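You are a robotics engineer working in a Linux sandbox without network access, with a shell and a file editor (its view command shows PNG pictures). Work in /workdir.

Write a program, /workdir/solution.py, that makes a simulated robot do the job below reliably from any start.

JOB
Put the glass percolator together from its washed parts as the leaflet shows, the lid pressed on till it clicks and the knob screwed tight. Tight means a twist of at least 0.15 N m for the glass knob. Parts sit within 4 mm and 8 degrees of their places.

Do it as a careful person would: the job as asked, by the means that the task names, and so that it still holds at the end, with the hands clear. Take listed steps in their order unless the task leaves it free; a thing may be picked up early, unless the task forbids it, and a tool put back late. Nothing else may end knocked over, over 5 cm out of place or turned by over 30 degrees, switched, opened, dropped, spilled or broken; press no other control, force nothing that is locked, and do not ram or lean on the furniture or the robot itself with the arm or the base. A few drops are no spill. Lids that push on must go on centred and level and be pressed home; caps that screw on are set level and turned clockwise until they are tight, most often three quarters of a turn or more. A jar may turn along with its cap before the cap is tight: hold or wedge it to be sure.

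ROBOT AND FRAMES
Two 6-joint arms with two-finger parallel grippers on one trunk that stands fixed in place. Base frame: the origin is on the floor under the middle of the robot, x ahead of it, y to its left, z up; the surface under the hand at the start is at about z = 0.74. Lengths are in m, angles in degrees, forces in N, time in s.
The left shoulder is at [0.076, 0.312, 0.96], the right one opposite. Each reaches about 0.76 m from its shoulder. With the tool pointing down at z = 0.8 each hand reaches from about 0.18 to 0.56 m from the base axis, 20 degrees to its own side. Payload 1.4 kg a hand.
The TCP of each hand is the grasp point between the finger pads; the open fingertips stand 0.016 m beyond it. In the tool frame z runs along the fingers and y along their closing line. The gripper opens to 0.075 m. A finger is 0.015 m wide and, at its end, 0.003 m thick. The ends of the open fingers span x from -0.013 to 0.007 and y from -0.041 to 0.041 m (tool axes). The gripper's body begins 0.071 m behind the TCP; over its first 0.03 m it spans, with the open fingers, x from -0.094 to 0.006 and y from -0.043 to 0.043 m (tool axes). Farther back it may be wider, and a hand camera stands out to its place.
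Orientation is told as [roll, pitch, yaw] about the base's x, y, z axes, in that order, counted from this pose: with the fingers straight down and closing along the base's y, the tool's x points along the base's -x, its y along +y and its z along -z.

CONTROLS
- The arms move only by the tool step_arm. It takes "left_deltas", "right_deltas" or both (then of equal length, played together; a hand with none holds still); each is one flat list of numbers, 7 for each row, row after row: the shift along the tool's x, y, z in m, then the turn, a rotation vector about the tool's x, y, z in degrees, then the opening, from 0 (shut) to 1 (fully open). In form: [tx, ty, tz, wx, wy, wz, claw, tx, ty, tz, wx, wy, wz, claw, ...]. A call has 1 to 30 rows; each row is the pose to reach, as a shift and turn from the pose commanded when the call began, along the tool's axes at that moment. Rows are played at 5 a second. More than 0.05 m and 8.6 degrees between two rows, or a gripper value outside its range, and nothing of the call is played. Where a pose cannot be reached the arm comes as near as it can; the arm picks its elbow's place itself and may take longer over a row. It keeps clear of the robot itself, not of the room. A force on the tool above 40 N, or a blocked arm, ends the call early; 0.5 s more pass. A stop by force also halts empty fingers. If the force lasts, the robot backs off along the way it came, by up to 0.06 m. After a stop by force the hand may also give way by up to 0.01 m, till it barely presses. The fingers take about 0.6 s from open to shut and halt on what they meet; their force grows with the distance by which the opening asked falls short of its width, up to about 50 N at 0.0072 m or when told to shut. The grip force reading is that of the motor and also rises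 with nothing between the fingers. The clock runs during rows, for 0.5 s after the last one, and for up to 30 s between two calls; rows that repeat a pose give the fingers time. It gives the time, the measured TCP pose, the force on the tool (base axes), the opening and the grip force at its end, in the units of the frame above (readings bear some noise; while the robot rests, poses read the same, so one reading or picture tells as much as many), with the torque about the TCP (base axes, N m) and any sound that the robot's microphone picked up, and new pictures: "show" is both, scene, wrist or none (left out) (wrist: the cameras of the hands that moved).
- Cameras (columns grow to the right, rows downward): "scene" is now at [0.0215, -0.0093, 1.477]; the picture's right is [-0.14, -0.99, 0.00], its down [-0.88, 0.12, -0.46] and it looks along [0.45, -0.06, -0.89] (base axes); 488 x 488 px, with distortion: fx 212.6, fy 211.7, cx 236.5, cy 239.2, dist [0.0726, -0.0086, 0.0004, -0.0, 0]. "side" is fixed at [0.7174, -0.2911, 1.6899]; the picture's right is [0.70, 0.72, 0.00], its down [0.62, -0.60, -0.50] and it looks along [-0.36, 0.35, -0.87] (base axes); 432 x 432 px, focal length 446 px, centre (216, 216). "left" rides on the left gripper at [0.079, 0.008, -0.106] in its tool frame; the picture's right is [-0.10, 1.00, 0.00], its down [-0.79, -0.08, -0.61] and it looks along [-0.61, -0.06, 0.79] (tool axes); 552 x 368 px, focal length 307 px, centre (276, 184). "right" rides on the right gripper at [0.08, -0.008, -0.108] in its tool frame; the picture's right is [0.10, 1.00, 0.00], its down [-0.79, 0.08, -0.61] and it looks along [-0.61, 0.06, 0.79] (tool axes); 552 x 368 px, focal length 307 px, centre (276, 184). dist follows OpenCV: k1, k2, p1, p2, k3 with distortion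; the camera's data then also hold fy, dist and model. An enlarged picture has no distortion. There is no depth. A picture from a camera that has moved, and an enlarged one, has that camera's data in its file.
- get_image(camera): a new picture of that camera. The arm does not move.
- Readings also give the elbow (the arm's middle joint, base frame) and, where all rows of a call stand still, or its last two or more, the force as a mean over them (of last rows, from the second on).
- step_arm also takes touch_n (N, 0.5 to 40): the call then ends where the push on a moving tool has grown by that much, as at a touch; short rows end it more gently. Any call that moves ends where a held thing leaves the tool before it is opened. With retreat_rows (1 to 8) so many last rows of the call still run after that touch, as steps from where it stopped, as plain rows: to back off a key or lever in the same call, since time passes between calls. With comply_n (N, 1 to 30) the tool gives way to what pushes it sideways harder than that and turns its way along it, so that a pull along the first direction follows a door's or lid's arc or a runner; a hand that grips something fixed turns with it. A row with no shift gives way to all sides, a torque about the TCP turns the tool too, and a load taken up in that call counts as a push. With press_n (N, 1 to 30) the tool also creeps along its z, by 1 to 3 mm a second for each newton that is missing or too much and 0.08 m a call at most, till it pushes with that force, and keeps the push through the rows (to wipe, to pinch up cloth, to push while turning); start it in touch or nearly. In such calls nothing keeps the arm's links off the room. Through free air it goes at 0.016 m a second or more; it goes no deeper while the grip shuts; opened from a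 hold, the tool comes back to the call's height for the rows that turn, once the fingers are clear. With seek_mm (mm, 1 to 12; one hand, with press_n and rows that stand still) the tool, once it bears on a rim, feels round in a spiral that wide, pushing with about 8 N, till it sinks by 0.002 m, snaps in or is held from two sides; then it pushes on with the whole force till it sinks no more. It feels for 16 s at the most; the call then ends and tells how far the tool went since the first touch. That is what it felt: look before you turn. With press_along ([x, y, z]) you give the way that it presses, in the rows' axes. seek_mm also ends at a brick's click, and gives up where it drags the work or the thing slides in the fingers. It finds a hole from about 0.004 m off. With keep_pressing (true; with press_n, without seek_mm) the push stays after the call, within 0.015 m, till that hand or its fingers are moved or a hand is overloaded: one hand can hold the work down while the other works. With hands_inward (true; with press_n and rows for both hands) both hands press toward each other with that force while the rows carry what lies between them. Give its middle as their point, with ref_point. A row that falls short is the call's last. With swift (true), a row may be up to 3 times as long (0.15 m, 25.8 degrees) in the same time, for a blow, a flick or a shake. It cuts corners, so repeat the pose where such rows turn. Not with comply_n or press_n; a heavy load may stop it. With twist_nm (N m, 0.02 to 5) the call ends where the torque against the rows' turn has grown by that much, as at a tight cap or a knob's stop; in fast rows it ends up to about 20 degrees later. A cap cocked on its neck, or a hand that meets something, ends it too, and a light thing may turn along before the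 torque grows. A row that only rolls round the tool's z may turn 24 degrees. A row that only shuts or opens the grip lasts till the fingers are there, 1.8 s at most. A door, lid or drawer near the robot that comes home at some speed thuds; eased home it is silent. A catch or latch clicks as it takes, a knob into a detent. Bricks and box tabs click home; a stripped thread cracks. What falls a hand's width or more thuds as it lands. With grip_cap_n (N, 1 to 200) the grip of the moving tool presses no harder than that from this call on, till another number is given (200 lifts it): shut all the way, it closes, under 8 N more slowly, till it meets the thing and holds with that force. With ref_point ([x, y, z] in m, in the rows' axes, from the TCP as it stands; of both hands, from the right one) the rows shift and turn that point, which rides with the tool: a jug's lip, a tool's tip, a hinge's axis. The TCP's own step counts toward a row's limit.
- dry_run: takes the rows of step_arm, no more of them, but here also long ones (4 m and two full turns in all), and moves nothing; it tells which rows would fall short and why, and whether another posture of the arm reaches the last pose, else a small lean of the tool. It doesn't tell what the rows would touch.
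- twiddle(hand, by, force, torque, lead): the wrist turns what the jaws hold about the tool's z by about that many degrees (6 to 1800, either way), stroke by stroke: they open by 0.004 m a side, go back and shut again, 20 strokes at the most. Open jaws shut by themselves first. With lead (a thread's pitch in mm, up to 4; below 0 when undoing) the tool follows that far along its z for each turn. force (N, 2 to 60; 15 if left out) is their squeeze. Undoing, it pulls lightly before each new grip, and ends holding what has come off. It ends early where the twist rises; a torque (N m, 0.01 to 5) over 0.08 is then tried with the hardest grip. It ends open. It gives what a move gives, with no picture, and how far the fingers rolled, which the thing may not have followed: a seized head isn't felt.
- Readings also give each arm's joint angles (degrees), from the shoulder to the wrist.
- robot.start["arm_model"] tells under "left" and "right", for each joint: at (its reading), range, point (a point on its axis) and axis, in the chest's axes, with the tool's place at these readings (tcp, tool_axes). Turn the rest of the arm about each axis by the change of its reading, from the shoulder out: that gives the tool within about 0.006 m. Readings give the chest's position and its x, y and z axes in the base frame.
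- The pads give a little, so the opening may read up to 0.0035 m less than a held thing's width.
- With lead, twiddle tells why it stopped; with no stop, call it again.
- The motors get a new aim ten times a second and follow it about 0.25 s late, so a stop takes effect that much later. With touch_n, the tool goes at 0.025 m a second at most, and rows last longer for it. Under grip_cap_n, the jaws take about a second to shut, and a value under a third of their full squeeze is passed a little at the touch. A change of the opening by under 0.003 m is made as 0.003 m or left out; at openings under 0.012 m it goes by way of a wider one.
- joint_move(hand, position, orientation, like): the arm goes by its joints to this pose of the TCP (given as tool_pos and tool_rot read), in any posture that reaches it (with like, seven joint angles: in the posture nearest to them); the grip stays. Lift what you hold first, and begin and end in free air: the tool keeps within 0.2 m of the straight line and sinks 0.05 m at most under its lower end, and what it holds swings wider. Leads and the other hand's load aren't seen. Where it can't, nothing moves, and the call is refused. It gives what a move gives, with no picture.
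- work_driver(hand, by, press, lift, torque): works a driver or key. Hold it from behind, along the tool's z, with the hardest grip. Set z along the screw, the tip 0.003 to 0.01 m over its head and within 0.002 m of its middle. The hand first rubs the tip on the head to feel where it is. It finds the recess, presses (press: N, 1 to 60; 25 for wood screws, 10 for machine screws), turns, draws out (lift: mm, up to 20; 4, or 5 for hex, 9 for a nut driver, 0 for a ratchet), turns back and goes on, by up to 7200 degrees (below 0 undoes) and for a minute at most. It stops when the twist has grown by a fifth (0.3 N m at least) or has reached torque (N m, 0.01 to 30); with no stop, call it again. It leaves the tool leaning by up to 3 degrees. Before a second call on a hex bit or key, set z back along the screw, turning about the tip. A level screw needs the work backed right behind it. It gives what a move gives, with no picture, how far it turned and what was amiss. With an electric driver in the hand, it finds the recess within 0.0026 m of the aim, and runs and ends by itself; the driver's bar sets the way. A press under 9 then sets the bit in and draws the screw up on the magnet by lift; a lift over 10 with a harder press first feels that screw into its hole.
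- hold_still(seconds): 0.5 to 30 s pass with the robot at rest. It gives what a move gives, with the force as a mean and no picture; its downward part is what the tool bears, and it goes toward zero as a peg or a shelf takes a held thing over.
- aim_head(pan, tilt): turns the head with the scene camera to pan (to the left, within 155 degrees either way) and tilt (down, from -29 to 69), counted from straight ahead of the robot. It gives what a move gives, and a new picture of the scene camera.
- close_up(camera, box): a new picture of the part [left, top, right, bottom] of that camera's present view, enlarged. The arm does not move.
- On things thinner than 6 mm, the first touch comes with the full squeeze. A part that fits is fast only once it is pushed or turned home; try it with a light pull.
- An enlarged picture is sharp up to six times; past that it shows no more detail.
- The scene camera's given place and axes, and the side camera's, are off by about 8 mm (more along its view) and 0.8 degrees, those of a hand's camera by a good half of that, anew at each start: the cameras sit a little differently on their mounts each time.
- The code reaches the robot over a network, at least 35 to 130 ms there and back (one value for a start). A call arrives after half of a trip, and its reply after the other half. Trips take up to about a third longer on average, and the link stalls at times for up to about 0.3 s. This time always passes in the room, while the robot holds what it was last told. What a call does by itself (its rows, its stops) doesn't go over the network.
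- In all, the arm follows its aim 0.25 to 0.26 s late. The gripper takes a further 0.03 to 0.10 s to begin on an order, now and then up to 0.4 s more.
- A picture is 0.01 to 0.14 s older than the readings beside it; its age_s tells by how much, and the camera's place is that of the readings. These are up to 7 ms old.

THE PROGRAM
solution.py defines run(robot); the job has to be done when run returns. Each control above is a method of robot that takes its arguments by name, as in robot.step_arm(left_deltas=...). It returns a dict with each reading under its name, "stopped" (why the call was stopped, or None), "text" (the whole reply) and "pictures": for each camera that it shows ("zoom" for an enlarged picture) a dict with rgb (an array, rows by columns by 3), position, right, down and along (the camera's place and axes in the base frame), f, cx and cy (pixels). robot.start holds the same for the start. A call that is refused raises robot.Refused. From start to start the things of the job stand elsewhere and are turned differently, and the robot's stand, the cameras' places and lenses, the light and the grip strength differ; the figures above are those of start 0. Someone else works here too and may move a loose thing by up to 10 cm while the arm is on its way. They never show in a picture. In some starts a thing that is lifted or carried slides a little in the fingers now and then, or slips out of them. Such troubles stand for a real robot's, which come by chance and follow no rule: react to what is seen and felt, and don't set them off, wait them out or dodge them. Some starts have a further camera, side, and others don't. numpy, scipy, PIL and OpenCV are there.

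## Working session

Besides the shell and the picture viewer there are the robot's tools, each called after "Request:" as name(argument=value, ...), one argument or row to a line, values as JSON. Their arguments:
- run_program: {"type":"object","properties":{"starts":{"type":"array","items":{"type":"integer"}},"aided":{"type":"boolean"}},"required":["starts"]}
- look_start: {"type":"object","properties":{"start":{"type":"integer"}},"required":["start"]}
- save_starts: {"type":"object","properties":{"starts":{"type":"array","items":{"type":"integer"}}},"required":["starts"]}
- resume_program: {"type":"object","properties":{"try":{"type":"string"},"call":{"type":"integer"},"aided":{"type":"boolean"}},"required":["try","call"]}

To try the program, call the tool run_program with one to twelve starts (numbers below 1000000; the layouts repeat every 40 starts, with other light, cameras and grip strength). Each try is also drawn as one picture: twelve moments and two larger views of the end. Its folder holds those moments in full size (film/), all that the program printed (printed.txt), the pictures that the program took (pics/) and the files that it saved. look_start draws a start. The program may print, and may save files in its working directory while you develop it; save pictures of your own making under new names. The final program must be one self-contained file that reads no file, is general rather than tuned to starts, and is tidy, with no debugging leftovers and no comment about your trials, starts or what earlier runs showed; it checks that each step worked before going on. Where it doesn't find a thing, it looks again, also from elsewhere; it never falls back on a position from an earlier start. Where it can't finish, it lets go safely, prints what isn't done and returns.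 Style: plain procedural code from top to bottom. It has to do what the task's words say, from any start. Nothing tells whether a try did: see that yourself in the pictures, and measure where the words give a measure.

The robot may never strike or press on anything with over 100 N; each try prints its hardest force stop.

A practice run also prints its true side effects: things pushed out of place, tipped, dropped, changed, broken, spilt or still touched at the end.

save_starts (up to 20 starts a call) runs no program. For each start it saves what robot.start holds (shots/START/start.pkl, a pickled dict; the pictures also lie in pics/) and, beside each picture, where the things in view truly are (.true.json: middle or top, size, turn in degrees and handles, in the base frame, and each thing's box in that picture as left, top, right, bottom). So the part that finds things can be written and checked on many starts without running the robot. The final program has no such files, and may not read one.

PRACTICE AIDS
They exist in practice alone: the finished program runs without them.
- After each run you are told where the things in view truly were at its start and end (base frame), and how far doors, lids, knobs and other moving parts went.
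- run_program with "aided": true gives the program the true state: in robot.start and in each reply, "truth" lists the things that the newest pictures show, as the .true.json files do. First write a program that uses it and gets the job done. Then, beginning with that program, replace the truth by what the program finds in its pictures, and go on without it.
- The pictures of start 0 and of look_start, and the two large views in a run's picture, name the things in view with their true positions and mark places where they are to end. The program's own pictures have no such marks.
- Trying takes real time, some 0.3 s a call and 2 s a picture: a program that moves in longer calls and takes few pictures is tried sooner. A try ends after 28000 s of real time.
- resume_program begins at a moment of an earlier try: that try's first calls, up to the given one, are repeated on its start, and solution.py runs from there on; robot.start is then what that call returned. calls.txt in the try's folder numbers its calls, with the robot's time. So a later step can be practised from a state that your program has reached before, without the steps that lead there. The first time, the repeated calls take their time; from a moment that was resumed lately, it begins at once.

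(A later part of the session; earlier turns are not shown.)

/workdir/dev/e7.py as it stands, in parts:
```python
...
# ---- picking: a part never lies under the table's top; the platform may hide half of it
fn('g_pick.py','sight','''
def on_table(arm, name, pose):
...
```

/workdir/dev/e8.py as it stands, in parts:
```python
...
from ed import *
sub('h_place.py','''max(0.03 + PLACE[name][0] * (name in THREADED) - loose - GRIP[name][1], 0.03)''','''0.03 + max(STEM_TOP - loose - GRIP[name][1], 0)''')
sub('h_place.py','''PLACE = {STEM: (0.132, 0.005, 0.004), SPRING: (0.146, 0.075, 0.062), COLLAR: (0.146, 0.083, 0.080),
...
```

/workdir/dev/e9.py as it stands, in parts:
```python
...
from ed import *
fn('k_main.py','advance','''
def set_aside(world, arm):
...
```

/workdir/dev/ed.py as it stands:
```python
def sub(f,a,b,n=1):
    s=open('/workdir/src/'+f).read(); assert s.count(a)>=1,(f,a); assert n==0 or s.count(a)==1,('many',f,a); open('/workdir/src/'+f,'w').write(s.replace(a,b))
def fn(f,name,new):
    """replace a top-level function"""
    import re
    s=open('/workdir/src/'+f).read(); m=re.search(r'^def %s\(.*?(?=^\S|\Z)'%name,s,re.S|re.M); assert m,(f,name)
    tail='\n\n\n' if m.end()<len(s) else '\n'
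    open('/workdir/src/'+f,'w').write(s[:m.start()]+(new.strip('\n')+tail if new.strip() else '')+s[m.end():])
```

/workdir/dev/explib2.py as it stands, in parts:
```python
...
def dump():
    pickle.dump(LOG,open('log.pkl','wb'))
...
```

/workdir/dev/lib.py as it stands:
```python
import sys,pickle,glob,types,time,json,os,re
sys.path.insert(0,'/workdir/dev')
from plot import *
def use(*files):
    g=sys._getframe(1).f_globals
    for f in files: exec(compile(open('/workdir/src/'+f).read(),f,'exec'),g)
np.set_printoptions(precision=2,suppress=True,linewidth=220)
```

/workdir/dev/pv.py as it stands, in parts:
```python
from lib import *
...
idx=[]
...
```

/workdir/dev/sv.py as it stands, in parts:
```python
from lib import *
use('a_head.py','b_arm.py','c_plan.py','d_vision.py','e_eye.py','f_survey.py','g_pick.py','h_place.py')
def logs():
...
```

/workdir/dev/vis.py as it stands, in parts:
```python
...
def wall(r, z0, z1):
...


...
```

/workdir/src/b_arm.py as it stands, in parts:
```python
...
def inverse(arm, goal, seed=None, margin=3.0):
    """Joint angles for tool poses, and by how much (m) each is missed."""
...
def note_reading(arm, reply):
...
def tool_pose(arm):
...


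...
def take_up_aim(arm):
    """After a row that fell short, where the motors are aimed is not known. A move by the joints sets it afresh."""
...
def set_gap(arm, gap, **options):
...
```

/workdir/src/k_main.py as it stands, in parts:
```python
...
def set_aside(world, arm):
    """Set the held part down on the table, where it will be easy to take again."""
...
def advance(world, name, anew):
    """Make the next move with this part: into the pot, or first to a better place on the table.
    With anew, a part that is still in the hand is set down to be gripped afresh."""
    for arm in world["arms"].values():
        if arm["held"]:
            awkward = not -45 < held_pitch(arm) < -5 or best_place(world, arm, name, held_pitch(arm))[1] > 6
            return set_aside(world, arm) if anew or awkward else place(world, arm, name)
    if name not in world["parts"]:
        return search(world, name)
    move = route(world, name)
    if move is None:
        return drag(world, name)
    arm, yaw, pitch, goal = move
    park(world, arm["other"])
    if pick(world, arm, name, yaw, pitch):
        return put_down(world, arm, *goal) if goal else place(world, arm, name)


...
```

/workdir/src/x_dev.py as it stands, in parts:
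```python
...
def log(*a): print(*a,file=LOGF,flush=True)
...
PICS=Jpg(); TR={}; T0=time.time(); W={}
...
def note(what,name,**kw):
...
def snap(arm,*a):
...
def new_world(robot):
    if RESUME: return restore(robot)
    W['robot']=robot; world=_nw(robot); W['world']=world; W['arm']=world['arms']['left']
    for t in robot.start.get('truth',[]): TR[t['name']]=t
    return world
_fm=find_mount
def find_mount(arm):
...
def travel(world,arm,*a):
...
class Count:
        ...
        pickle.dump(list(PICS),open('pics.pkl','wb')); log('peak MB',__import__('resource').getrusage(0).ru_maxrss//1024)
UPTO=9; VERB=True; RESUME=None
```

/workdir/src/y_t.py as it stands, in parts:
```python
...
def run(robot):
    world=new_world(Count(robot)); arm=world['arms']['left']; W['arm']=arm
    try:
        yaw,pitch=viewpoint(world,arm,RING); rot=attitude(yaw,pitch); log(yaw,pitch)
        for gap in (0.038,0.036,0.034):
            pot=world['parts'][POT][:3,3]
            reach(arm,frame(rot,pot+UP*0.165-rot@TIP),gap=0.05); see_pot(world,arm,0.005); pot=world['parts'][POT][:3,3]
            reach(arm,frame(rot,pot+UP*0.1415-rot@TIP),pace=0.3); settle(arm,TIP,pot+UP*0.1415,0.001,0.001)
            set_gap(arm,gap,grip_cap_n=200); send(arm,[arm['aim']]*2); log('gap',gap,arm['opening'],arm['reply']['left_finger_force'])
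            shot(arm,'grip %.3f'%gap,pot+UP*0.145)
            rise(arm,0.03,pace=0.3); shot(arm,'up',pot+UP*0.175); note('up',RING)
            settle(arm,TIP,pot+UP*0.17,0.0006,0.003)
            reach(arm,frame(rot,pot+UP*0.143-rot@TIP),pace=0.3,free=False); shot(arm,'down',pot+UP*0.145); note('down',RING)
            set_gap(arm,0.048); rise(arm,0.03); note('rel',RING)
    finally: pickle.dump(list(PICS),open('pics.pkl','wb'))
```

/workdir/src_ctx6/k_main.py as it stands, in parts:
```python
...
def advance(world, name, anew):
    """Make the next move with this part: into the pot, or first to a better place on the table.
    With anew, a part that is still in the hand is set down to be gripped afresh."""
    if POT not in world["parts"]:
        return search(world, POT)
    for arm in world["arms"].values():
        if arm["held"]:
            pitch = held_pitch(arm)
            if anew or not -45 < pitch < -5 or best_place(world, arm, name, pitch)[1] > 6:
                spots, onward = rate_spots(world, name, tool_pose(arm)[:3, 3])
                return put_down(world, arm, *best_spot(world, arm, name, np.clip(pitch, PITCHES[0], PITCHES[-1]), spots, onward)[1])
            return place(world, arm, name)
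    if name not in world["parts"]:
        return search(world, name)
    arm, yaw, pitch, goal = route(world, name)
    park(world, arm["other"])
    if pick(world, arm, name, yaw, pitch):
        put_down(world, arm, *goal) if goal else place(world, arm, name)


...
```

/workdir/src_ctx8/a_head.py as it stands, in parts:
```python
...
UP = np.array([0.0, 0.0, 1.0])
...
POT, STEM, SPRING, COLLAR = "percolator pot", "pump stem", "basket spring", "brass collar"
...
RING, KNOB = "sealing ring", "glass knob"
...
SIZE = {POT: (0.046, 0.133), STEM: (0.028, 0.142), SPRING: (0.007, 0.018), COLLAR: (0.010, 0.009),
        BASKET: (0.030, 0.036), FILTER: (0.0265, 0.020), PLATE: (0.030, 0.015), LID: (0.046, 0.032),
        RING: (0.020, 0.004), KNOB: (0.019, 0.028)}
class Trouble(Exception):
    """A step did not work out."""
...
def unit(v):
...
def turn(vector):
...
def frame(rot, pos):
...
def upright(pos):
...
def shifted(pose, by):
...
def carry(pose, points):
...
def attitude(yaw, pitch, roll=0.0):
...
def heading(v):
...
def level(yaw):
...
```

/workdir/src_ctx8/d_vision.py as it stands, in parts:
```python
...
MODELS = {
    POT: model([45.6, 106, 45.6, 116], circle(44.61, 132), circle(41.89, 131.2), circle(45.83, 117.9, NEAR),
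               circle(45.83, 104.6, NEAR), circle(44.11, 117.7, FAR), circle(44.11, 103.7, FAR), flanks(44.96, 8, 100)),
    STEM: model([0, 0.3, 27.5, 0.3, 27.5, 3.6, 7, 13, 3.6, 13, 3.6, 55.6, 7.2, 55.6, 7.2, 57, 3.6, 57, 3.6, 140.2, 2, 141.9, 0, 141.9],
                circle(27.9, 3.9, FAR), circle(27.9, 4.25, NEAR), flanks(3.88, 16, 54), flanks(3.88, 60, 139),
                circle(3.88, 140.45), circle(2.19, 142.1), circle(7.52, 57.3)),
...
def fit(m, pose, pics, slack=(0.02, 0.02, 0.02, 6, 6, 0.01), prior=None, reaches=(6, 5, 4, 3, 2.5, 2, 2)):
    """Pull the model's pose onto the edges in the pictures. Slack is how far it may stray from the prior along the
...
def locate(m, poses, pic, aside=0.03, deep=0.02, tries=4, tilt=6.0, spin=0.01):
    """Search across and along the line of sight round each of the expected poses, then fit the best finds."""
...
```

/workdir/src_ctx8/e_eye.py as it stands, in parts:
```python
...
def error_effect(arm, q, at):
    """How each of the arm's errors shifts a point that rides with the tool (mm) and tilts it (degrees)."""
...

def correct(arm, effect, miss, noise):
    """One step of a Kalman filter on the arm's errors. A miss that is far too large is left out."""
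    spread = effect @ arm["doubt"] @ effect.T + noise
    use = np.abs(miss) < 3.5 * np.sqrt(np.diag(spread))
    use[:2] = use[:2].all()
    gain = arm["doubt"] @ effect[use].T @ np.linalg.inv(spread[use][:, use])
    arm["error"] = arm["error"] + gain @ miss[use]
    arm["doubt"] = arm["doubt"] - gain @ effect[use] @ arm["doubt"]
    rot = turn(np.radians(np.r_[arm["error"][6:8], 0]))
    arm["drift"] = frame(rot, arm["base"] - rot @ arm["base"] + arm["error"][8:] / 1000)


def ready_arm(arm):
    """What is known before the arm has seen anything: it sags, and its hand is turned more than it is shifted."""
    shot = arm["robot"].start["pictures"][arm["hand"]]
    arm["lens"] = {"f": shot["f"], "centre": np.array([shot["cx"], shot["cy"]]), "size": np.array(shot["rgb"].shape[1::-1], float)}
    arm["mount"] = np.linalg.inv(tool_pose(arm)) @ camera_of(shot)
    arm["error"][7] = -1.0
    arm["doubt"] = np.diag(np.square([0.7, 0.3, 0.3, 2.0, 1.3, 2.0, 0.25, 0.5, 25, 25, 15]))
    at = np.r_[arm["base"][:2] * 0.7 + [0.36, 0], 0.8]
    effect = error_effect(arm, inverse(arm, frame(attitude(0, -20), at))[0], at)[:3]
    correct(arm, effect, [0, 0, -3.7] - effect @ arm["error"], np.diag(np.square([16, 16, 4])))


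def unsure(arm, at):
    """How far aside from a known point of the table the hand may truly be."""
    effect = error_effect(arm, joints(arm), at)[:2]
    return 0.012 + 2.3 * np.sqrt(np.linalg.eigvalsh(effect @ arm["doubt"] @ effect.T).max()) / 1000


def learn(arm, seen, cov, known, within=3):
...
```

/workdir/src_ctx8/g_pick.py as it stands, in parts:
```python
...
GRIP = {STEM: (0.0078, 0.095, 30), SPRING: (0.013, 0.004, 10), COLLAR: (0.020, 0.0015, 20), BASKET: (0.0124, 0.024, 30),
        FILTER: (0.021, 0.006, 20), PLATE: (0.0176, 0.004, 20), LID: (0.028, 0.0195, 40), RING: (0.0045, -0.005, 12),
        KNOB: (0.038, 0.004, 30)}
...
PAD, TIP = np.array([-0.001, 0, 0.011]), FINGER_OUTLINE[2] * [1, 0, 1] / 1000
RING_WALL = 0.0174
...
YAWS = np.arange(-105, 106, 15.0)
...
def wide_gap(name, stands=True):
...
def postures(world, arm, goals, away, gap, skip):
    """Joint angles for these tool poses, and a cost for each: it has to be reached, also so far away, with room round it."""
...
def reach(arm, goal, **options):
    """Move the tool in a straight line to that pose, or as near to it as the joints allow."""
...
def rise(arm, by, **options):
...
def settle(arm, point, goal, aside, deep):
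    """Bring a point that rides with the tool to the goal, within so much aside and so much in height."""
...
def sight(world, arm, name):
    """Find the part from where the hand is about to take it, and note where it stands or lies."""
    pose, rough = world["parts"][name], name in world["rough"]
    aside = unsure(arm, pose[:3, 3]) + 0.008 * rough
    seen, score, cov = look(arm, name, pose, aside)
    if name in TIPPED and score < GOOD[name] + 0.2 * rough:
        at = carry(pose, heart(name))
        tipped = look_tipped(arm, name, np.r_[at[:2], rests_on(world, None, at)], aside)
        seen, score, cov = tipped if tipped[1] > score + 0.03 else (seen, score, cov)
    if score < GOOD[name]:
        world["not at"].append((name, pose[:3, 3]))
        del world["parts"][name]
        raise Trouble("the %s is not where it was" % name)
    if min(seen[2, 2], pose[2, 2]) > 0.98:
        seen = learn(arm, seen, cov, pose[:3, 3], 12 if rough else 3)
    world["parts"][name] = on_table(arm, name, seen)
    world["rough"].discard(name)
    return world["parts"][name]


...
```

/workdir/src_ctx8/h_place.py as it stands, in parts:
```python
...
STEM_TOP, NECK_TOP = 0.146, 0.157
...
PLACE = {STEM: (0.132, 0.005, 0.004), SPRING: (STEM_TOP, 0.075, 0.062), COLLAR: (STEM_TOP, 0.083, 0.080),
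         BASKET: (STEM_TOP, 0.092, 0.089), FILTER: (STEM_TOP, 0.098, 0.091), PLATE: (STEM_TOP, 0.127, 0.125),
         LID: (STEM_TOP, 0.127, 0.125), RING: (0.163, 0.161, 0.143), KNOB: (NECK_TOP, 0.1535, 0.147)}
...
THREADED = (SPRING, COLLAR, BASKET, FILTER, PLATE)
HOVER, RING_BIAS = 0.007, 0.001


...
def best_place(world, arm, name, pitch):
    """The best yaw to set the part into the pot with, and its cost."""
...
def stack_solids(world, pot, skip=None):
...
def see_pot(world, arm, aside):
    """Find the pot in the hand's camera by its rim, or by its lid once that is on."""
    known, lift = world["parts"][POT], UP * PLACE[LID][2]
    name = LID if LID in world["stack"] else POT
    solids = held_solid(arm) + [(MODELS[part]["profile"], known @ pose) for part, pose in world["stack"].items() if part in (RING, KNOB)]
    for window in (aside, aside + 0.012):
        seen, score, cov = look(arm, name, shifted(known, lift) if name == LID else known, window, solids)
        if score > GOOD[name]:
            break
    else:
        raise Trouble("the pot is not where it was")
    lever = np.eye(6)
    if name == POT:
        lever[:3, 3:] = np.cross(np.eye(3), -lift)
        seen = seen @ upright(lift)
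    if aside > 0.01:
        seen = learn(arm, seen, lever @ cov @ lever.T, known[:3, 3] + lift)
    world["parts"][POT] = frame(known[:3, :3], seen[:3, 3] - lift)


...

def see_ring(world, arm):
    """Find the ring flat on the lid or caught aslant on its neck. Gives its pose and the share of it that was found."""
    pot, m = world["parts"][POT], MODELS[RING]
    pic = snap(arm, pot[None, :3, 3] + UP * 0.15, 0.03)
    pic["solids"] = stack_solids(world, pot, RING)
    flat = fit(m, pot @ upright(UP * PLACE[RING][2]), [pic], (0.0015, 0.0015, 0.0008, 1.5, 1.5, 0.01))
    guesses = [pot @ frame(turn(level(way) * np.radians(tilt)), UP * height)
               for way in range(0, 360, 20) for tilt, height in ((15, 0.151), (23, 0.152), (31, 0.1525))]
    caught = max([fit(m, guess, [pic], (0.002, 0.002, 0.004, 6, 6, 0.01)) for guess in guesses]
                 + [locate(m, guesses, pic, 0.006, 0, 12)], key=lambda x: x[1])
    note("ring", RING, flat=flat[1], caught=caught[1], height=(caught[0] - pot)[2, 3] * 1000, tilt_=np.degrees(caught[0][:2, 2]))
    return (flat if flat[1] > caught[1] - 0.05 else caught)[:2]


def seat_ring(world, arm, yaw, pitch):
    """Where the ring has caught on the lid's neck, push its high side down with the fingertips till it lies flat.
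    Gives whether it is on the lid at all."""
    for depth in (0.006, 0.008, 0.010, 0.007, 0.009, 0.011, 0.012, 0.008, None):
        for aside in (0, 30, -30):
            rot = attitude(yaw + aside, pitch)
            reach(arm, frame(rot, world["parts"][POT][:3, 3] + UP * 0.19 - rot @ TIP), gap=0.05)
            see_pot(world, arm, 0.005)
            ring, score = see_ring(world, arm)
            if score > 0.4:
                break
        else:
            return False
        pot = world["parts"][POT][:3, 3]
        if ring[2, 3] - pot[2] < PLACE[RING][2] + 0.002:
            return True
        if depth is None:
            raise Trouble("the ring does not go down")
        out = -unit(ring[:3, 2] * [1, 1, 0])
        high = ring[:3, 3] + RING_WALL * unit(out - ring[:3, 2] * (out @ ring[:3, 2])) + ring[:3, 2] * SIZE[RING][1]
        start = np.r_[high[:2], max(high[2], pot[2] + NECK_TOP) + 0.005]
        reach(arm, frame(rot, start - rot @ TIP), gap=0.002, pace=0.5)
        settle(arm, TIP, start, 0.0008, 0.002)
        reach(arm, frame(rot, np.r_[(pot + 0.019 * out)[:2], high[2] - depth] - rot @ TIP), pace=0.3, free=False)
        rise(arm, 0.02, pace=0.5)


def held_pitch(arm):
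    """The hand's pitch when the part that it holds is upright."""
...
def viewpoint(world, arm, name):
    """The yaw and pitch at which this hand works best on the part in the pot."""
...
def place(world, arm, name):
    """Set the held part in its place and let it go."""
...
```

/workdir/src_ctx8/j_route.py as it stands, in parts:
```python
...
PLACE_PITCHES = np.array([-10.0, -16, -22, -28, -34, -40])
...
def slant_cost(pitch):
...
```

Request:
resume_program(
  try="037_start10",
  call=619,
  aided=true,
)

```text
start 10: the program crashed; ended at 809 s after 1 calls; force stops 0; side effects: none; picture: runs/046_start10/film.png
truly, at the start (base frame, m): percolator pot middle [0.44, -0.02, 0.806], turned 113.0 degrees; pump stem middle [0.206, 0.272, 0.811], turned 140.0 degrees; basket spring middle [0.264, 0.538, 0.749], turned -60.0 degrees; brass collar middle [0.378, 0.319, 0.744], turned -177.0 degrees; coffee basket middle [0.502, 0.133, 0.758], turned -116.0 degrees; mesh filter middle [0.687, 0.103, 0.75], turned -66.0 degrees; spreader plate middle [0.526, 0.312, 0.748], turned -80.0 degrees; sealing ring middle [0.202, 0.395, 0.762], turned -33.0 degrees; pot lid middle [0.331, 0.229, 0.756], turned -15.0 degrees; glass knob middle [0.723, 0.179, 0.754], turned -81.0 degrees; draining board middle [0.159, 0.421, 0.75], turned -33.0 degrees; leaflet middle [0.588, 0.48, 0.873], turned -43.0 degrees
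truly, at the end (base frame, m): percolator pot middle [0.44, -0.02, 0.806], turned 113.0 degrees; pump stem middle [0.444, -0.031, 0.815], turned -171.0 degrees; spreader plate middle [0.443, -0.03, 0.872], turned -121.0 degrees; sealing ring middle [0.445, -0.032, 0.885], turned 145.0 degrees; pot lid middle [0.445, -0.031, 0.881], turned -10.0 degrees; glass knob middle [0.723, 0.179, 0.754], turned -81.0 degrees
Traceback (most recent call last):
  File "solution.py", line 2331, in run
    reach(arm,frame(rot,pot+UP*0.165-rot@TIP),gap=0.05); see_pot(world,arm,0.005); pot=world['parts'][POT][:3,3]
    ~~~~~^^^^^^^^^^^^^^^^^^^^^^^^^^^^^^^^^^^^^^^^^^^^^^
  File "solution.py", line 1278, in reach
    glide(arm, path, **options)
    ~~~~~^^^^^^^^^^^^^^^^^^^^^^
  File "solution.py", line 235, in glide
    send(arm, aims + [aims[-1]] * 2 + [rows[-1] + arm["sag"]], gap)
    ~~~~^^^^^^^^^^^^^^^^^^^^^^^^^^^^^^^^^^^^^^^^^^^^^^^^^^^^^^^^^^^
  File "solution.py", line 2288, in send
    try: _send(arm,aims,gap,**o)
         ~~~~~^^^^^^^^^^^^^^^^^^
  File "solution.py", line 204, in send
    raise Trouble("the %s arm stopped: %s" % (arm["hand"], reply["stopped"] or "out of reach"))
<run_path>.Trouble: the left arm stopped: out of reach
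```

```bash
cd /workdir && cat runs/046*/log.txt | cut -c1-150; python3 dev/pv.py 046 '^grip|^up$|^down$' 3
```

```text
-41.53581531052867 -22.0
  !! 620 None ['left hand out of reach, approached as far as the arm can: row 28 (row 28: the arm would meet the other arm; short by 0.011 m and 3.0 dTraceback (most recent call last):
  File "/workdir/dev/pv.py", line 16, in <module>
    sheet(ims,'/workdir/tmp/a.png',min(n,len(ims)),min(1,1600/(552*n)))
    ~~~~~^^^^^^^^^^^^^^^^^^^^^^^^^^^^^^^^^^^^^^^^^^^^^^^^^^^^^^^^^^^^^^
  File "/workdir/dev/plot.py", line 22, in sheet
    H=max(i.shape[0] for i in ims); W=max(i.shape[1] for i in ims)
ValueError: max() iterable argument is empty
```

View /workdir/tmp/a.png

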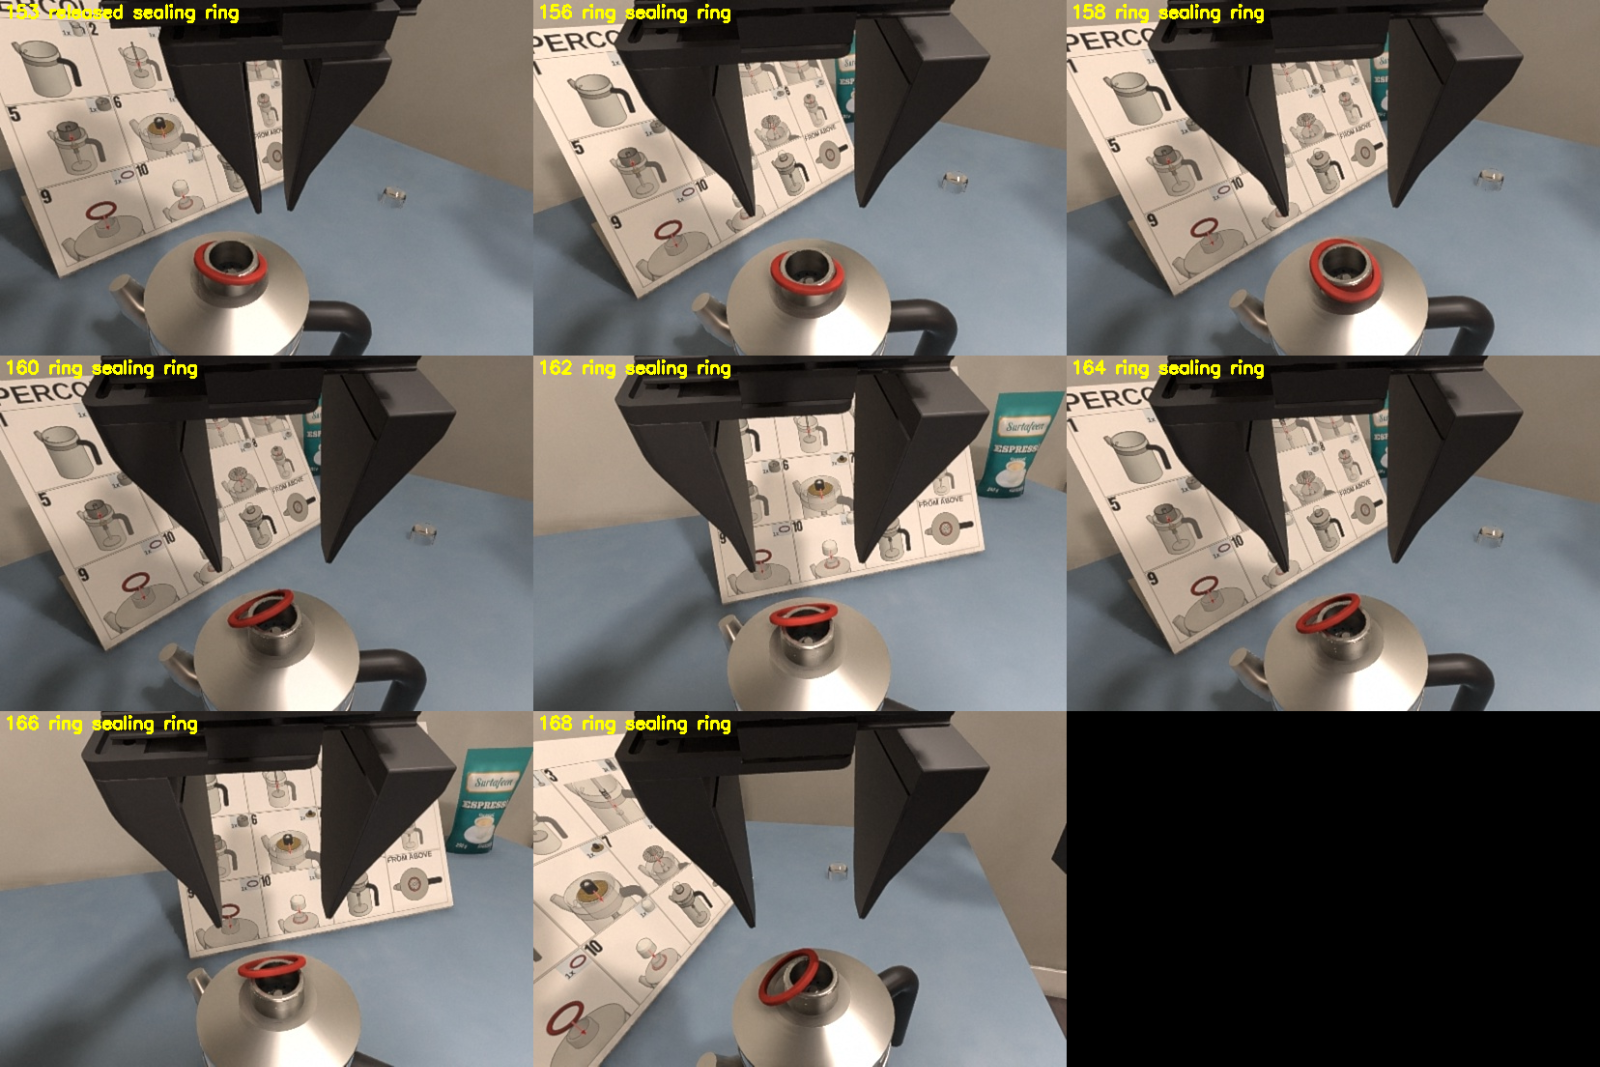

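```bash
cd /workdir && sed -i "s/arm=world\['arms'\]\['left'\]; W\['arm'\]=arm/arm=world['arms']['right']; W['arm']=arm/; s/left_finger_force/right_finger_force/" src/y_t.py; dev/b.sh x_dev.py y_t.py
```

```text
(no output)
```

Request:
resume_program(
  try="037_start10",
  call=619,
  aided=true,
)

```text
start 10: the program crashed; ended at 812 s after 8 calls; force stops 0; side effects: none; picture: runs/047_start10/film.png
truly, at the start (base frame, m): percolator pot middle [0.44, -0.02, 0.806], turned 113.0 degrees; pump stem middle [0.206, 0.272, 0.811], turned 140.0 degrees; basket spring middle [0.264, 0.538, 0.749], turned -60.0 degrees; brass collar middle [0.378, 0.319, 0.744], turned -177.0 degrees; coffee basket middle [0.502, 0.133, 0.758], turned -116.0 degrees; mesh filter middle [0.687, 0.103, 0.75], turned -66.0 degrees; spreader plate middle [0.526, 0.312, 0.748], turned -80.0 degrees; sealing ring middle [0.202, 0.395, 0.762], turned -33.0 degrees; pot lid middle [0.331, 0.229, 0.756], turned -15.0 degrees; glass knob middle [0.723, 0.179, 0.754], turned -81.0 degrees; draining board middle [0.159, 0.421, 0.75], turned -33.0 degrees; leaflet middle [0.588, 0.48, 0.873], turned -43.0 degrees
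truly, at the end (base frame, m): percolator pot middle [0.44, -0.02, 0.806], turned 113.0 degrees; spreader plate middle [0.444, -0.03, 0.872], turned -121.0 degrees; sealing ring middle [0.444, -0.031, 0.893], turned 143.0 degrees; pot lid middle [0.445, -0.031, 0.881], turned -10.0 degrees; glass knob middle [0.723, 0.179, 0.754], turned -81.0 degrees; draining board middle [0.157, 0.419, 0.75], turned -33.0 degrees
Traceback (most recent call last):
  File "solution.py", line 2335, in run
    rise(arm,0.03,pace=0.3); shot(arm,'up',pot+UP*0.175); note('up',RING)
    ~~~~^^^^^^^^^^^^^^^^^^^
  File "solution.py", line 1282, in rise
    reach(arm, shifted(tool_pose(arm), UP * by), **options)
    ~~~~~^^^^^^^^^^^^^^^^^^^^^^^^^^^^^^^^^^^^^^^^^^^^^^^^^^
  File "solution.py", line 1278, in reach
    glide(arm, path, **options)
    ~~~~~^^^^^^^^^^^^^^^^^^^^^^
  File "solution.py", line 235, in glide
    send(arm, aims + [aims[-1]] * 2 + [rows[-1] + arm["sag"]], gap)
    ~~~~^^^^^^^^^^^^^^^^^^^^^^^^^^^^^^^^^^^^^^^^^^^^^^^^^^^^^^^^^^^
  File "solution.py", line 2288, in send
    try: _send(arm,aims,gap,**o)
         ~~~~~^^^^^^^^^^^^^^^^^^
  File "solution.py", line 204, in send
    raise Trouble("the %s arm stopped: %s" % (arm["hand"], reply["stopped"] or "out of reach"))
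<run_path>.Trouble: the right arm stopped: stopped in row 7 (right hand): the held thing left the tool; the commanded pose is now the measured one
```

```bash
cd /workdir && cat runs/047*/log.txt | cut -c1-150; python3 dev/pv.py 047 '^grip|^up$|^down$' 3
```

```text
34.43013363241687 -22.0
   look pot lid s0.76 d [0.36 0.55 0.26] tilt [ 0.44 -0.35]
gap 0.038 0.0386 4.5
  !! 627 stopped in row 7 (right hand): the held thing left the tool; the commanded pose is now the measured one []
```

View /workdir/tmp/a.png

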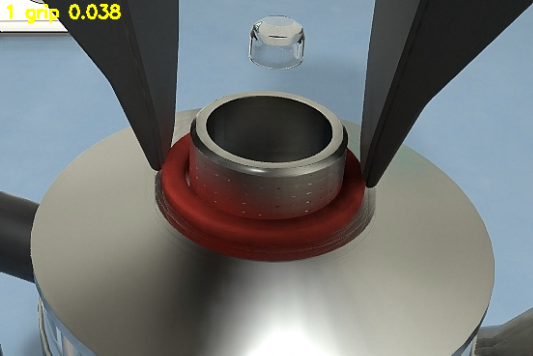

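```bash
cd /workdir && python3 - <<'E'
import sys; sys.path.insert(0,'dev')
from ed import *
fn('h_place.py','see_ring','''
def see_ring(world, arm):
    """Find the ring flat on the lid or caught aslant on its neck. Gives its pose from the pot's foot, along the
    base's axes, and the share of it that was found."""
    pot, m = world["parts"][POT][:3, 3], MODELS[RING]
    pic = snap(arm, pot[None] + UP * 0.15, 0.036)
    pic["solids"] = stack_solids(world, world["parts"][POT], RING)
    flat = fit(m, upright(pot + UP * PLACE[RING][2]), [pic], (0.0015, 0.0015, 0.0008, 1.5, 1.5, 0.01))
    guesses = [frame(turn(level(way + 90) * np.radians(tilt)), pot + UP * 0.1517 + aside * level(way))
               for way in range(0, 360, 20) for tilt, aside in RING_SLANTS]
    caught = max([fit(m, guess, [pic], (0.002, 0.002, 0.004, 6, 6, 0.01)) for guess in guesses]
                 + [locate(m, guesses, pic, 0.006, 0, 12)], key=lambda x: x[1])
    note("ring", RING, flat=flat[1], caught=caught[1], at=(caught[0][:3, 3] - pot) * 1000, tilt_=np.degrees(caught[0][:2, 2]))
    pose, score, _ = flat if flat[1] > caught[1] - 0.05 else caught
    return shifted(pose, -pot), score


def turn_across(world, arm, way, gap):
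    """Turn the hand above the lid so that its fingers close along that way, as nearly as they can. Gives the tool's turn."""
    pot = world["parts"][POT][:3, 3]
    yaws, pitches = heading(pot - arm["base"]) + YAWS, PLACE_PITCHES[:, None]
    rots = attitude(yaws, pitches)
    q, cost = postures(world, arm, frame(rots, pot + UP * 0.18 - rots @ TIP), UP * -0.035, gap, (POT,))
    cost += 8 * (level(yaws) @ way) ** 2 + slant_cost(pitches)
    if cost.min() == np.inf:
        raise Trouble("the hand has no room above the lid")
    best = np.unravel_index(cost.argmin(), cost.shape)
    travel(world, arm, q[best], gap)
    see_pot(world, arm, 0.008)
    return rots[best]


def push_ring(world, arm, high):
    """Push the ring down the neck with a fingertip on either side of it, beginning on its highest point."""
    out = unit(high * [1, 1, 0])
    rot = turn_across(world, arm, out, RING_FORK)
    pot = world["parts"][POT][:3, 3]
    start = pot + out * min(high @ out - RING_WALL + 0.001, 0) + UP * (max(high[2], NECK_TOP) + 0.004)
    reach(arm, frame(rot, start - rot @ TIP), pace=0.5)
    see_pot(world, arm, 0.004)
    start, pot = start + world["parts"][POT][:3, 3] - pot, world["parts"][POT][:3, 3]
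    settle(arm, TIP, start, 0.0007, 0.003)
    if np.hypot(*(start - pot)[:2]) > 0.001:
        reach(arm, frame(rot, pot + UP * (NECK_TOP + 0.001) - rot @ TIP), pace=0.3, free=False)
        settle(arm, TIP, pot + UP * (NECK_TOP + 0.001), 0.0007, 0.003)
    note("fork", RING, off=1000 * (carry(tool_pose(arm), TIP) - pot), askew=np.degrees(np.arccos(abs(rot[:, 1] @ out))))
    reach(arm, frame(rot, pot + UP * 0.146 - rot @ TIP), pace=0.3, free=False)
    note("forked", RING, off=1000 * (carry(tool_pose(arm), TIP) - pot))
    rise(arm, 0.025, pace=0.5)


def take_ring(world, arm, ring, high):
    """Take the ring by the highest point of its wall."""
    rot = turn_across(world, arm, unit(ring[:3, 2] * [1, 1, 0]), wide_gap(RING))
    pot = world["parts"][POT][:3, 3]
    at = pot + np.r_[high[:2], max(high[2] - 0.006, NECK_TOP + 0.001)]
    for height in (0.01, 0):
        reach(arm, frame(rot, at + UP * height - rot @ TIP), pace=0.3)
        settle(arm, TIP, at + UP * height, 0.001, 0.001 + height)
    set_gap(arm, 0, grip_cap_n=GRIP[RING][2])
    arm["held"], arm["grasp"] = RING, np.linalg.inv(tool_pose(arm)) @ shifted(ring, pot)
    del world["stack"][RING]
''')
fn('h_place.py','seat_ring','''
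def seat_ring(world, arm, yaw, pitch):
    """See to it that the ring lies flat on the lid. Gives whether it is on the lid at all."""
    for _ in range(6):
        for aside in (0, 35, -35):
            rot = attitude(yaw + aside, pitch)
            travel(world, arm, inverse(arm, frame(rot, world["parts"][POT][:3, 3] + UP * 0.19 - rot @ TIP))[0], 0.05)
            see_pot(world, arm, 0.005)
            ring, score = see_ring(world, arm)
            if score > 0.4:
                break
        else:
            return False
        if ring[2, 3] < PLACE[RING][2] + 0.002:
            return True
        high = carry(ring, UP * SIZE[RING][1]) + RING_WALL * unit(UP - ring[:3, 2] * ring[2, 2] + 1e-9)
        if np.hypot(*ring[:2, 3]) > 0.005:
            take_ring(world, arm, ring, high)
            raise Trouble("the ring hangs beside the lid's neck")
        push_ring(world, arm, high)
    raise Trouble("the ring does not go down")
''')
sub('h_place.py','HOVER, RING_BIAS = 0.007, 0.001\n','''HOVER, RING_BIAS, RING_FORK = 0.007, 0.001, 0.0315
# How the ring may catch on the lid's neck: its tilt, and how far it hangs out to its low side.
RING_SLANTS = (15, 0), (23, 0), (31, 0.002), (33, 0.008), (34, 0.0135)
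''')
E
cat > src/y_t.py <<'E'
RESUME=('037_start10',619)
def run(robot):
    world=new_world(Count(robot)); arm=world['arms']['right']; W['arm']=arm; rng=np.random.default_rng(1)
    try:
        yaw,pitch=viewpoint(world,arm,RING); rot=attitude(yaw,pitch); log(yaw,pitch)
        for k in range(8):
            pot=world['parts'][POT][:3,3]
            reach(arm,frame(rot,pot+UP*0.165-rot@TIP),gap=0.05); see_pot(world,arm,0.005); pot=world['parts'][POT][:3,3]
            reach(arm,frame(rot,pot+UP*0.1415-rot@TIP),pace=0.3); settle(arm,TIP,pot+UP*0.1415,0.001,0.001)
            set_gap(arm,0.037,grip_cap_n=200)
            r=turn(level(rng.uniform(0,360))*np.radians(rng.uniform(12,22)))@rot
            try: reach(arm,frame(r,pot+UP*0.1525-r@TIP),pace=0.3,free=False)
            except Trouble as e: log(e)
            set_gap(arm,0.048); rise(arm,0.03); note('rel',RING)
            try: log('SEAT',seat_ring(world,arm,yaw,pitch))
            except Trouble as e: log(e); break
    finally: pickle.dump(list(PICS),open('pics.pkl','wb'))
E
dev/b.sh x_dev.py y_t.py
```

```text
(no output)
```

Request:
resume_program(
  try="037_start10",
  call=619,
  aided=true,
)

```text
start 10: the program ran to its end; ended at 1058 s after 188 calls; force stops 0; side effects: none; picture: runs/048_start10/film.png
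truly, at the start (base frame, m): percolator pot middle [0.44, -0.02, 0.806], turned 113.0 degrees; pump stem middle [0.206, 0.272, 0.811], turned 140.0 degrees; basket spring middle [0.264, 0.538, 0.749], turned -60.0 degrees; brass collar middle [0.378, 0.319, 0.744], turned -177.0 degrees; coffee basket middle [0.502, 0.133, 0.758], turned -116.0 degrees; mesh filter middle [0.687, 0.103, 0.75], turned -66.0 degrees; spreader plate middle [0.526, 0.312, 0.748], turned -80.0 degrees; sealing ring middle [0.202, 0.395, 0.762], turned -33.0 degrees; pot lid middle [0.331, 0.229, 0.756], turned -15.0 degrees; glass knob middle [0.723, 0.179, 0.754], turned -81.0 degrees; draining board middle [0.159, 0.421, 0.75], turned -33.0 degrees; leaflet middle [0.588, 0.48, 0.873], turned -43.0 degrees
truly, at the end (base frame, m): percolator pot middle [0.442, -0.02, 0.806], turned 112.0 degrees; pump stem middle [0.447, -0.032, 0.815], turned -173.0 degrees; spreader plate middle [0.447, -0.032, 0.872], turned -123.0 degrees; sealing ring middle [0.446, -0.032, 0.885], turned 147.0 degrees; pot lid middle [0.447, -0.032, 0.881], turned -11.0 degrees; glass knob middle [0.723, 0.179, 0.754], turned -81.0 degrees; draining board middle [0.157, 0.419, 0.75], turned -33.0 degrees
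```

```bash
cd /workdir && grep -v "   look" runs/048*/log.txt | cut -c1-170
```

```text
34.43013363241687 -22.0
  627 rel ring  true-pot [ 0.39 -0.14] z 144 tilt 14 F [-2. -3. -1.]
  631 ring ring flat=0.21 caught=0.76 at=[  0.27  -0.56 149.26] tilt_=[-9.26  9.67] true-pot [ 0.39 -0.14] z 144 tilt 14 F [ 0. -0. -1.]
  639 fork ring off=[ -0.28   0.41 160.21] askew=8.7 true-pot [ 0.39 -0.14] z 144 tilt 14 F [ 0. -0. -0.]
  641 forked ring off=[ -1.44  -0.49 146.28] true-pot [ 0.39 -1.14] z 143 tilt 0 F [1. 1. 2.]
  646 ring ring flat=0.79 caught=0.4 at=[ -1.81  -2.57 151.93] tilt_=[-11.34 -13.55] true-pot [ 0.39 -1.14] z 143 tilt 0 F [ 0. -0. -0.]
SEAT True
  661 rel ring  true-pot [ 0.39 -1.14] z 142 tilt 15 F [1. 0. 0.]
  665 ring ring flat=0.29 caught=0.81 at=[ -0.59  -0.12 148.71] tilt_=[ 11.29 -10.89] true-pot [ 0.39 -1.14] z 142 tilt 15 F [-2.  0. -1.]
  670 fork ring off=[  0.06   0.07 161.07] askew=1.31 true-pot [ 0.39 -1.14] z 142 tilt 15 F [ 0.  1. -0.]
  672 forked ring off=[ -1.12  -0.51 146.52] true-pot [ 1.39 -1.14] z 143 tilt 0 F [-0. -2.  1.]
  677 ring ring flat=0.81 caught=0.39 at=[ -1.73  -2.34 151.72] tilt_=[-11.64 -13.17] true-pot [ 1.39 -1.14] z 143 tilt 0 F [-0. -0. -2.]
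SEAT True
  686 rel ring  true-pot [-0.61 -1.14] z 143 tilt 0 F [-0. -0. -0.]
  690 ring ring flat=0.78 caught=0.77 at=[ -0.78  -0.39 143.43] tilt_=[ 0.27 -0.61] true-pot [-0.61 -1.14] z 143 tilt 0 F [-1. -1.  1.]
SEAT True
  705 rel ring  true-pot [ 0.39 -1.14] z 143 tilt 18 F [-1.  0.  0.]
  709 ring ring flat=0.15 caught=0.78 at=[ -0.09  -0.31 151.11] tilt_=[-15.92  -9.64] true-pot [ 0.39 -1.14] z 143 tilt 18 F [-1. -1. -1.]
  717 fork ring off=[ -0.63   0.17 159.65] askew=11.22 true-pot [ 0.39 -1.14] z 143 tilt 18 F [0. 0. 1.]
  719 forked ring off=[ -0.     0.21 146.78] true-pot [ 1.39 -1.14] z 143 tilt 0 F [-0. -0.  1.]
  724 ring ring flat=0.79 caught=0.39 at=[ -1.52  -2.34 151.66] tilt_=[-13.65 -11.81] true-pot [ 1.39 -1.14] z 143 tilt 0 F [2. 1. 0.]
SEAT True
  733 rel ring  true-pot [ 0.39 -1.14] z 144 tilt 12 F [-0. -0. -1.]
  737 ring ring flat=0.15 caught=0.74 at=[  0.36  -0.65 150.24] tilt_=[-2.81 11.05] true-pot [ 0.39 -1.14] z 144 tilt 12 F [1. 1. 1.]
  744 fork ring off=[ -0.11  -0.21 159.84] askew=4.32 true-pot [ 0.39 -1.14] z 144 tilt 12 F [ 1.  0. -1.]
  746 forked ring off=[ -1.06  -1.09 146.23] true-pot [ 0.39 -2.14] z 143 tilt 0 F [ 2. -0.  1.]
  751 ring ring flat=0.81 caught=0.54 at=[ -0.83  -2.02 146.85] tilt_=[-6.   -1.41] true-pot [ 0.39 -2.14] z 143 tilt 0 F [ 1.  1. -1.]
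SEAT True
  762 rel ring  true-pot [ 0.39 -0.14] z 142 tilt 14 F [2. 2. 1.]
  766 ring ring flat=0.21 caught=0.76 at=[  0.16  -0.21 148.86] tilt_=[-13.5    1.45] true-pot [ 0.39 -0.14] z 142 tilt 14 F [-0. -1. -0.]
  771 fork ring off=[ -0.12  -0.51 158.33] askew=4.06 true-pot [ 0.39 -0.14] z 142 tilt 14 F [ 2.  1. -0.]
  773 forked ring off=[ -0.16  -0.56 146.35] true-pot [ 1.39 -0.14] z 143 tilt 0 F [1. 0. 4.]
  778 ring ring flat=0.68 caught=0.39 at=[ -2.36  -2.03 151.95] tilt_=[-13.99 -10.13] true-pot [ 0.39 -0.14] z 143 tilt 0 F [-2. -1. -2.]
SEAT True
the right hand does not reach so far
  790 rel ring  true-pot [ 0.58 -0.06] z 143 tilt 0 F [-0.  1. -1.]
  794 ring ring flat=0.69 caught=0.43 at=[ -0.14  -0.08 144.9 ] tilt_=[-14.85  -2.92] true-pot [ 0.58 -0.06] z 143 tilt 0 F [-1. -1. -1.]
SEAT True
  803 rel ring  true-pot [-0.42 -1.06] z 143 tilt 0 F [-2. -1. -1.]
  807 ring ring flat=0.79 caught=0.38 at=[ -4.07  -3.35 155.06] tilt_=[-17.16 -13.65] true-pot [-0.42 -1.06] z 143 tilt 0 F [ 0. -0.  0.]
SEAT True
```

```bash
cd /workdir && python3 - <<'E'
import sys; sys.path.insert(0,'dev')
from ed import *
sub('e_eye.py','''    arm["error"] = arm["error"] + gain @ miss[use]
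    arm["doubt"] = arm["doubt"] - gain @ effect[use] @ arm["doubt"]
    rot = turn(np.radians(np.r_[arm["error"][6:8], 0]))
    arm["drift"] = frame(rot, arm["base"] - rot @ arm["base"] + arm["error"][8:] / 1000)
''','''    believe(arm, arm["error"] + gain @ miss[use], arm["doubt"] - gain @ effect[use] @ arm["doubt"])
''')
sub('e_eye.py','def correct(','''def believe(arm, error, doubt):
    rot = turn(np.radians(np.r_[error[6:8], 0]))
    arm["error"], arm["doubt"] = error, doubt
    arm["drift"] = frame(rot, arm["base"] - rot @ arm["base"] + error[8:] / 1000)


def correct(''')
sub('e_eye.py','''np.diag(np.square([16, 16, 4])))
''','''np.diag(np.square([16, 16, 4])))
    arm["at first"] = arm["error"], arm["doubt"]


def distrust(arm):
    """A thing is not where the hand looked. It may have been moved, or so may one that the arm has learnt from."""
    error, doubt = arm["at first"]
    believe(arm, (arm["error"] + error) / 2, doubt)
''')
sub('g_pick.py','''        del world["parts"][name]
        raise Trouble("the %s is not where it was" % name)''','''        del world["parts"][name]
        distrust(arm)
        raise Trouble("the %s is not where it was" % name)''')
sub('h_place.py','''        raise Trouble("the pot is not where it was")''','''        distrust(arm)
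        raise Trouble("the pot is not where it was")''')
sub('k_main.py','''            awkward = not -45 < held_pitch(arm) < -5 or best_place(world, arm, name, held_pitch(arm))[1] > 6
            return set_aside(world, arm) if anew or awkward else place(world, arm, name)''','''            pitch = held_pitch(arm)
            askew = abs(arm["grasp"][1, 2]) > 0.25 or not -45 < pitch < -5
            awkward = anew or askew or best_place(world, arm, name, pitch)[1] > 6
            return set_aside(world, arm) if awkward else place(world, arm, name)''')
sub('x_dev.py',"    return w\n","""    for h,a in w['arms'].items():
        if 'at first' not in a:
            b=dict(a,error=np.zeros(11),drift=np.eye(4)); b['error'][7]=-1.0; b['doubt']=np.diag(np.square([0.7, 0.3, 0.3, 2.0, 1.3, 2.0, 0.25, 0.5, 25, 25, 15]))
            at = np.r_[b["base"][:2] * 0.7 + [0.36, 0], 0.8]; e = error_effect(b, inverse(b, frame(attitude(0, -20), at))[0], at)[:3]
            correct(b, e, [0, 0, -3.7] - e @ b["error"], np.diag(np.square([16, 16, 4]))); a['at first']=b['error'],b['doubt']
    if FIX: FIX(w,robot)
    return w
""")
sub('x_dev.py',"RESUME=None","RESUME=None; FIX=None")
E
cat > src/y_t.py <<'E'
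RESUME=('045_start19',389); UPTO=8
def FIX(w,robot):
    robot.n=467
    for a in w['arms'].values(): note_reading(a,robot.start); a['gap']=a['opening']
    a=w['arms']['left']; take_up_aim(a); W['arm']=a
    w['over pot']=RING; w['stale']=True; w['parts'].pop(RING)
E
dev/b.sh x_dev.py y_t.py; sed -n '466,469p' runs/045_start19/calls.txt | cut -c1-100
```

```text
466 621.6 s close_up
467 622.9 s get_image
468 623.0 s get_image
469 629.7 s step_arm
```

Request:
resume_program(
  try="045_start19",
  call=464,
  aided=true,
)

```text
start 19: the program ran to its end; ended at 762 s after 91 calls; force stops 0; side effects: none; picture: runs/049_start19/film.png
truly, at the start (base frame, m): percolator pot middle [0.449, -0.001, 0.806], turned -133.0 degrees; pump stem middle [0.524, 0.234, 0.811], turned -57.0 degrees; basket spring middle [0.406, 0.364, 0.749], turned -100.0 degrees; brass collar middle [0.548, 0.144, 0.744], turned 28.0 degrees; coffee basket middle [0.4, -0.203, 0.758], turned 66.0 degrees; mesh filter middle [0.482, -0.314, 0.75], turned 52.0 degrees; spreader plate middle [0.551, 0.343, 0.748], turned 17.0 degrees; sealing ring middle [0.341, 0.184, 0.762], turned -109.0 degrees; pot lid middle [0.355, -0.339, 0.756], turned -166.0 degrees; glass knob middle [0.514, -0.394, 0.754], turned -118.0 degrees; draining board middle [0.357, 0.231, 0.75], turned -109.0 degrees
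truly, at the end (base frame, m): percolator pot middle [0.449, -0.001, 0.806], turned -133.0 degrees; pump stem middle [0.456, 0.008, 0.815], turned -88.0 degrees; basket spring middle [0.456, 0.008, 0.811], turned -150.0 degrees; brass collar middle [0.456, 0.008, 0.824], turned -29.0 degrees; coffee basket middle [0.456, 0.008, 0.847], turned 88.0 degrees; mesh filter middle [0.456, 0.008, 0.841], turned 93.0 degrees; spreader plate middle [0.457, 0.008, 0.872], turned -24.0 degrees; sealing ring middle [0.458, 0.008, 0.885], turned -70.0 degrees; pot lid middle [0.458, 0.008, 0.881], turned -119.0 degrees; glass knob middle [0.514, -0.394, 0.754], turned -118.0 degrees; draining board middle [0.357, 0.231, 0.75], turned -109.0 degrees
sealing ring: the ring hangs beside the lid's neck
giving up: upto
not done: glass knob
END 567s [('stem', 4, 0), ('spring', 62, 0), ('collar', 80, 0), ('basket', 89, 0), ('filter', 91, 0), ('plate', 125, 0), ('lid', 125, 0), ('ring', 143, 0), ('knob', 0, 0)]
```

```bash
cd /workdir && grep -v "   look" runs/049*/log.txt | cut -c1-190
```

```text
PRINT 468 fitted: the pump stem
PRINT 468 fitted: the basket spring
PRINT 468 fitted: the brass collar
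PRINT 468 fitted: the coffee basket
PRINT 468 fitted: the mesh filter
PRINT 468 fitted: the spreader plate
PRINT 468 fitted: the pot lid
STATE 468 sealing ring
  469 trouble ring  true-pot [13.95  0.37] z 137 tilt 34 F [ 0. -0. -0.]
survey {'pot': [-22.0, -8.0, 0.0], 'knob': [-29.0, -2.0, 0.0]}
  488 ring ring flat=0.06 caught=0.8 at=[ 12.68  -0.35 151.37] tilt_=[32.18 -0.16] true-pot [13.95  0.37] z 137 tilt 34 F [-2.  1. -1.]
PRINT 497 sealing ring: the ring hangs beside the lid's neck
  498 trouble ring  true-pot [14.95 -0.63] z 137 tilt 35 | bel [ 12.68  -0.35 151.37] F [-0. -1.  1.]
survey {'pot': [-21.0, -8.0, 0.0], 'knob': [-29.0, -2.0, 0.0]}
  514 down ring  true-pot [-127.05  484.37] z -4 tilt 30 | bel [-125.57  478.92    6.68] F [0. 0. 0.]
  516 route ring cost=0.04 left=1.0 yaw=35.77 pitch=-22.0 goal=0.0
  535 picked ring grasp=[ 2.93 17.71 15.8 ] open=3.7 pitch=-24.24 roll=-1.85 true-pot [-126.05  482.37] z 46 tilt 2 | bel [-124.79  479.     45.91] F [-1. -1.  0.]
  542 line ring step=[-0.01  0.82 -0.  ] miss=0.08 q=[36.54 36.8  69.59 48.6  85.08  1.5 ]
  546 entered ring ok=1.0 true-pot [-0.05  1.37] z 155 tilt 4 | bel [ -0.9    0.49 156.79] F [-0.  0.  0.]
  547 lowered ring  true-pot [-0.05  1.37] z 155 tilt 4 | bel [ -0.9    0.49 156.79] F [-0.  0.  0.]
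  550 released ring  true-pot [0.95 0.37] z 143 tilt 0 F [-3.  2. -1.]
  555 ring ring flat=0.68 caught=0.37 at=[ -2.12   2.2  153.26] tilt_=[-14.88  17.12] true-pot [0.95 0.37] z 143 tilt 0 F [-3.  2. -1.]
PRINT 555 fitted: the sealing ring
PRINT 555 giving up: upto
PRINT 557 not done: glass knob
PRINT 558 END 567s [('stem', 4, 0), ('spring', 62, 0), ('collar', 80, 0), ('basket', 89, 0), ('filter', 91, 0), ('plate', 125, 0), ('lid', 125, 0), ('ring', 143, 0), ('knob', 0, 0)]
left err [ -0.17   0.23   0.13   0.6   -1.7   -0.77   0.16  -0.58 -19.19  -7.2   -2.74] kick [0.64 1.91 1.   1.28 1.15 0.92 0.64 1.6  1.   1.24 1.15 0.92]
right err [ -0.69   0.29   0.13   1.12   0.59  -0.09   0.05  -0.89 -21.36  -0.91  -2.91] kick [0.71 1.6  1.   1.49 1.15 0.92 0.58 1.6  1.   1.38 1.15 0.92]
peak MB 390
```

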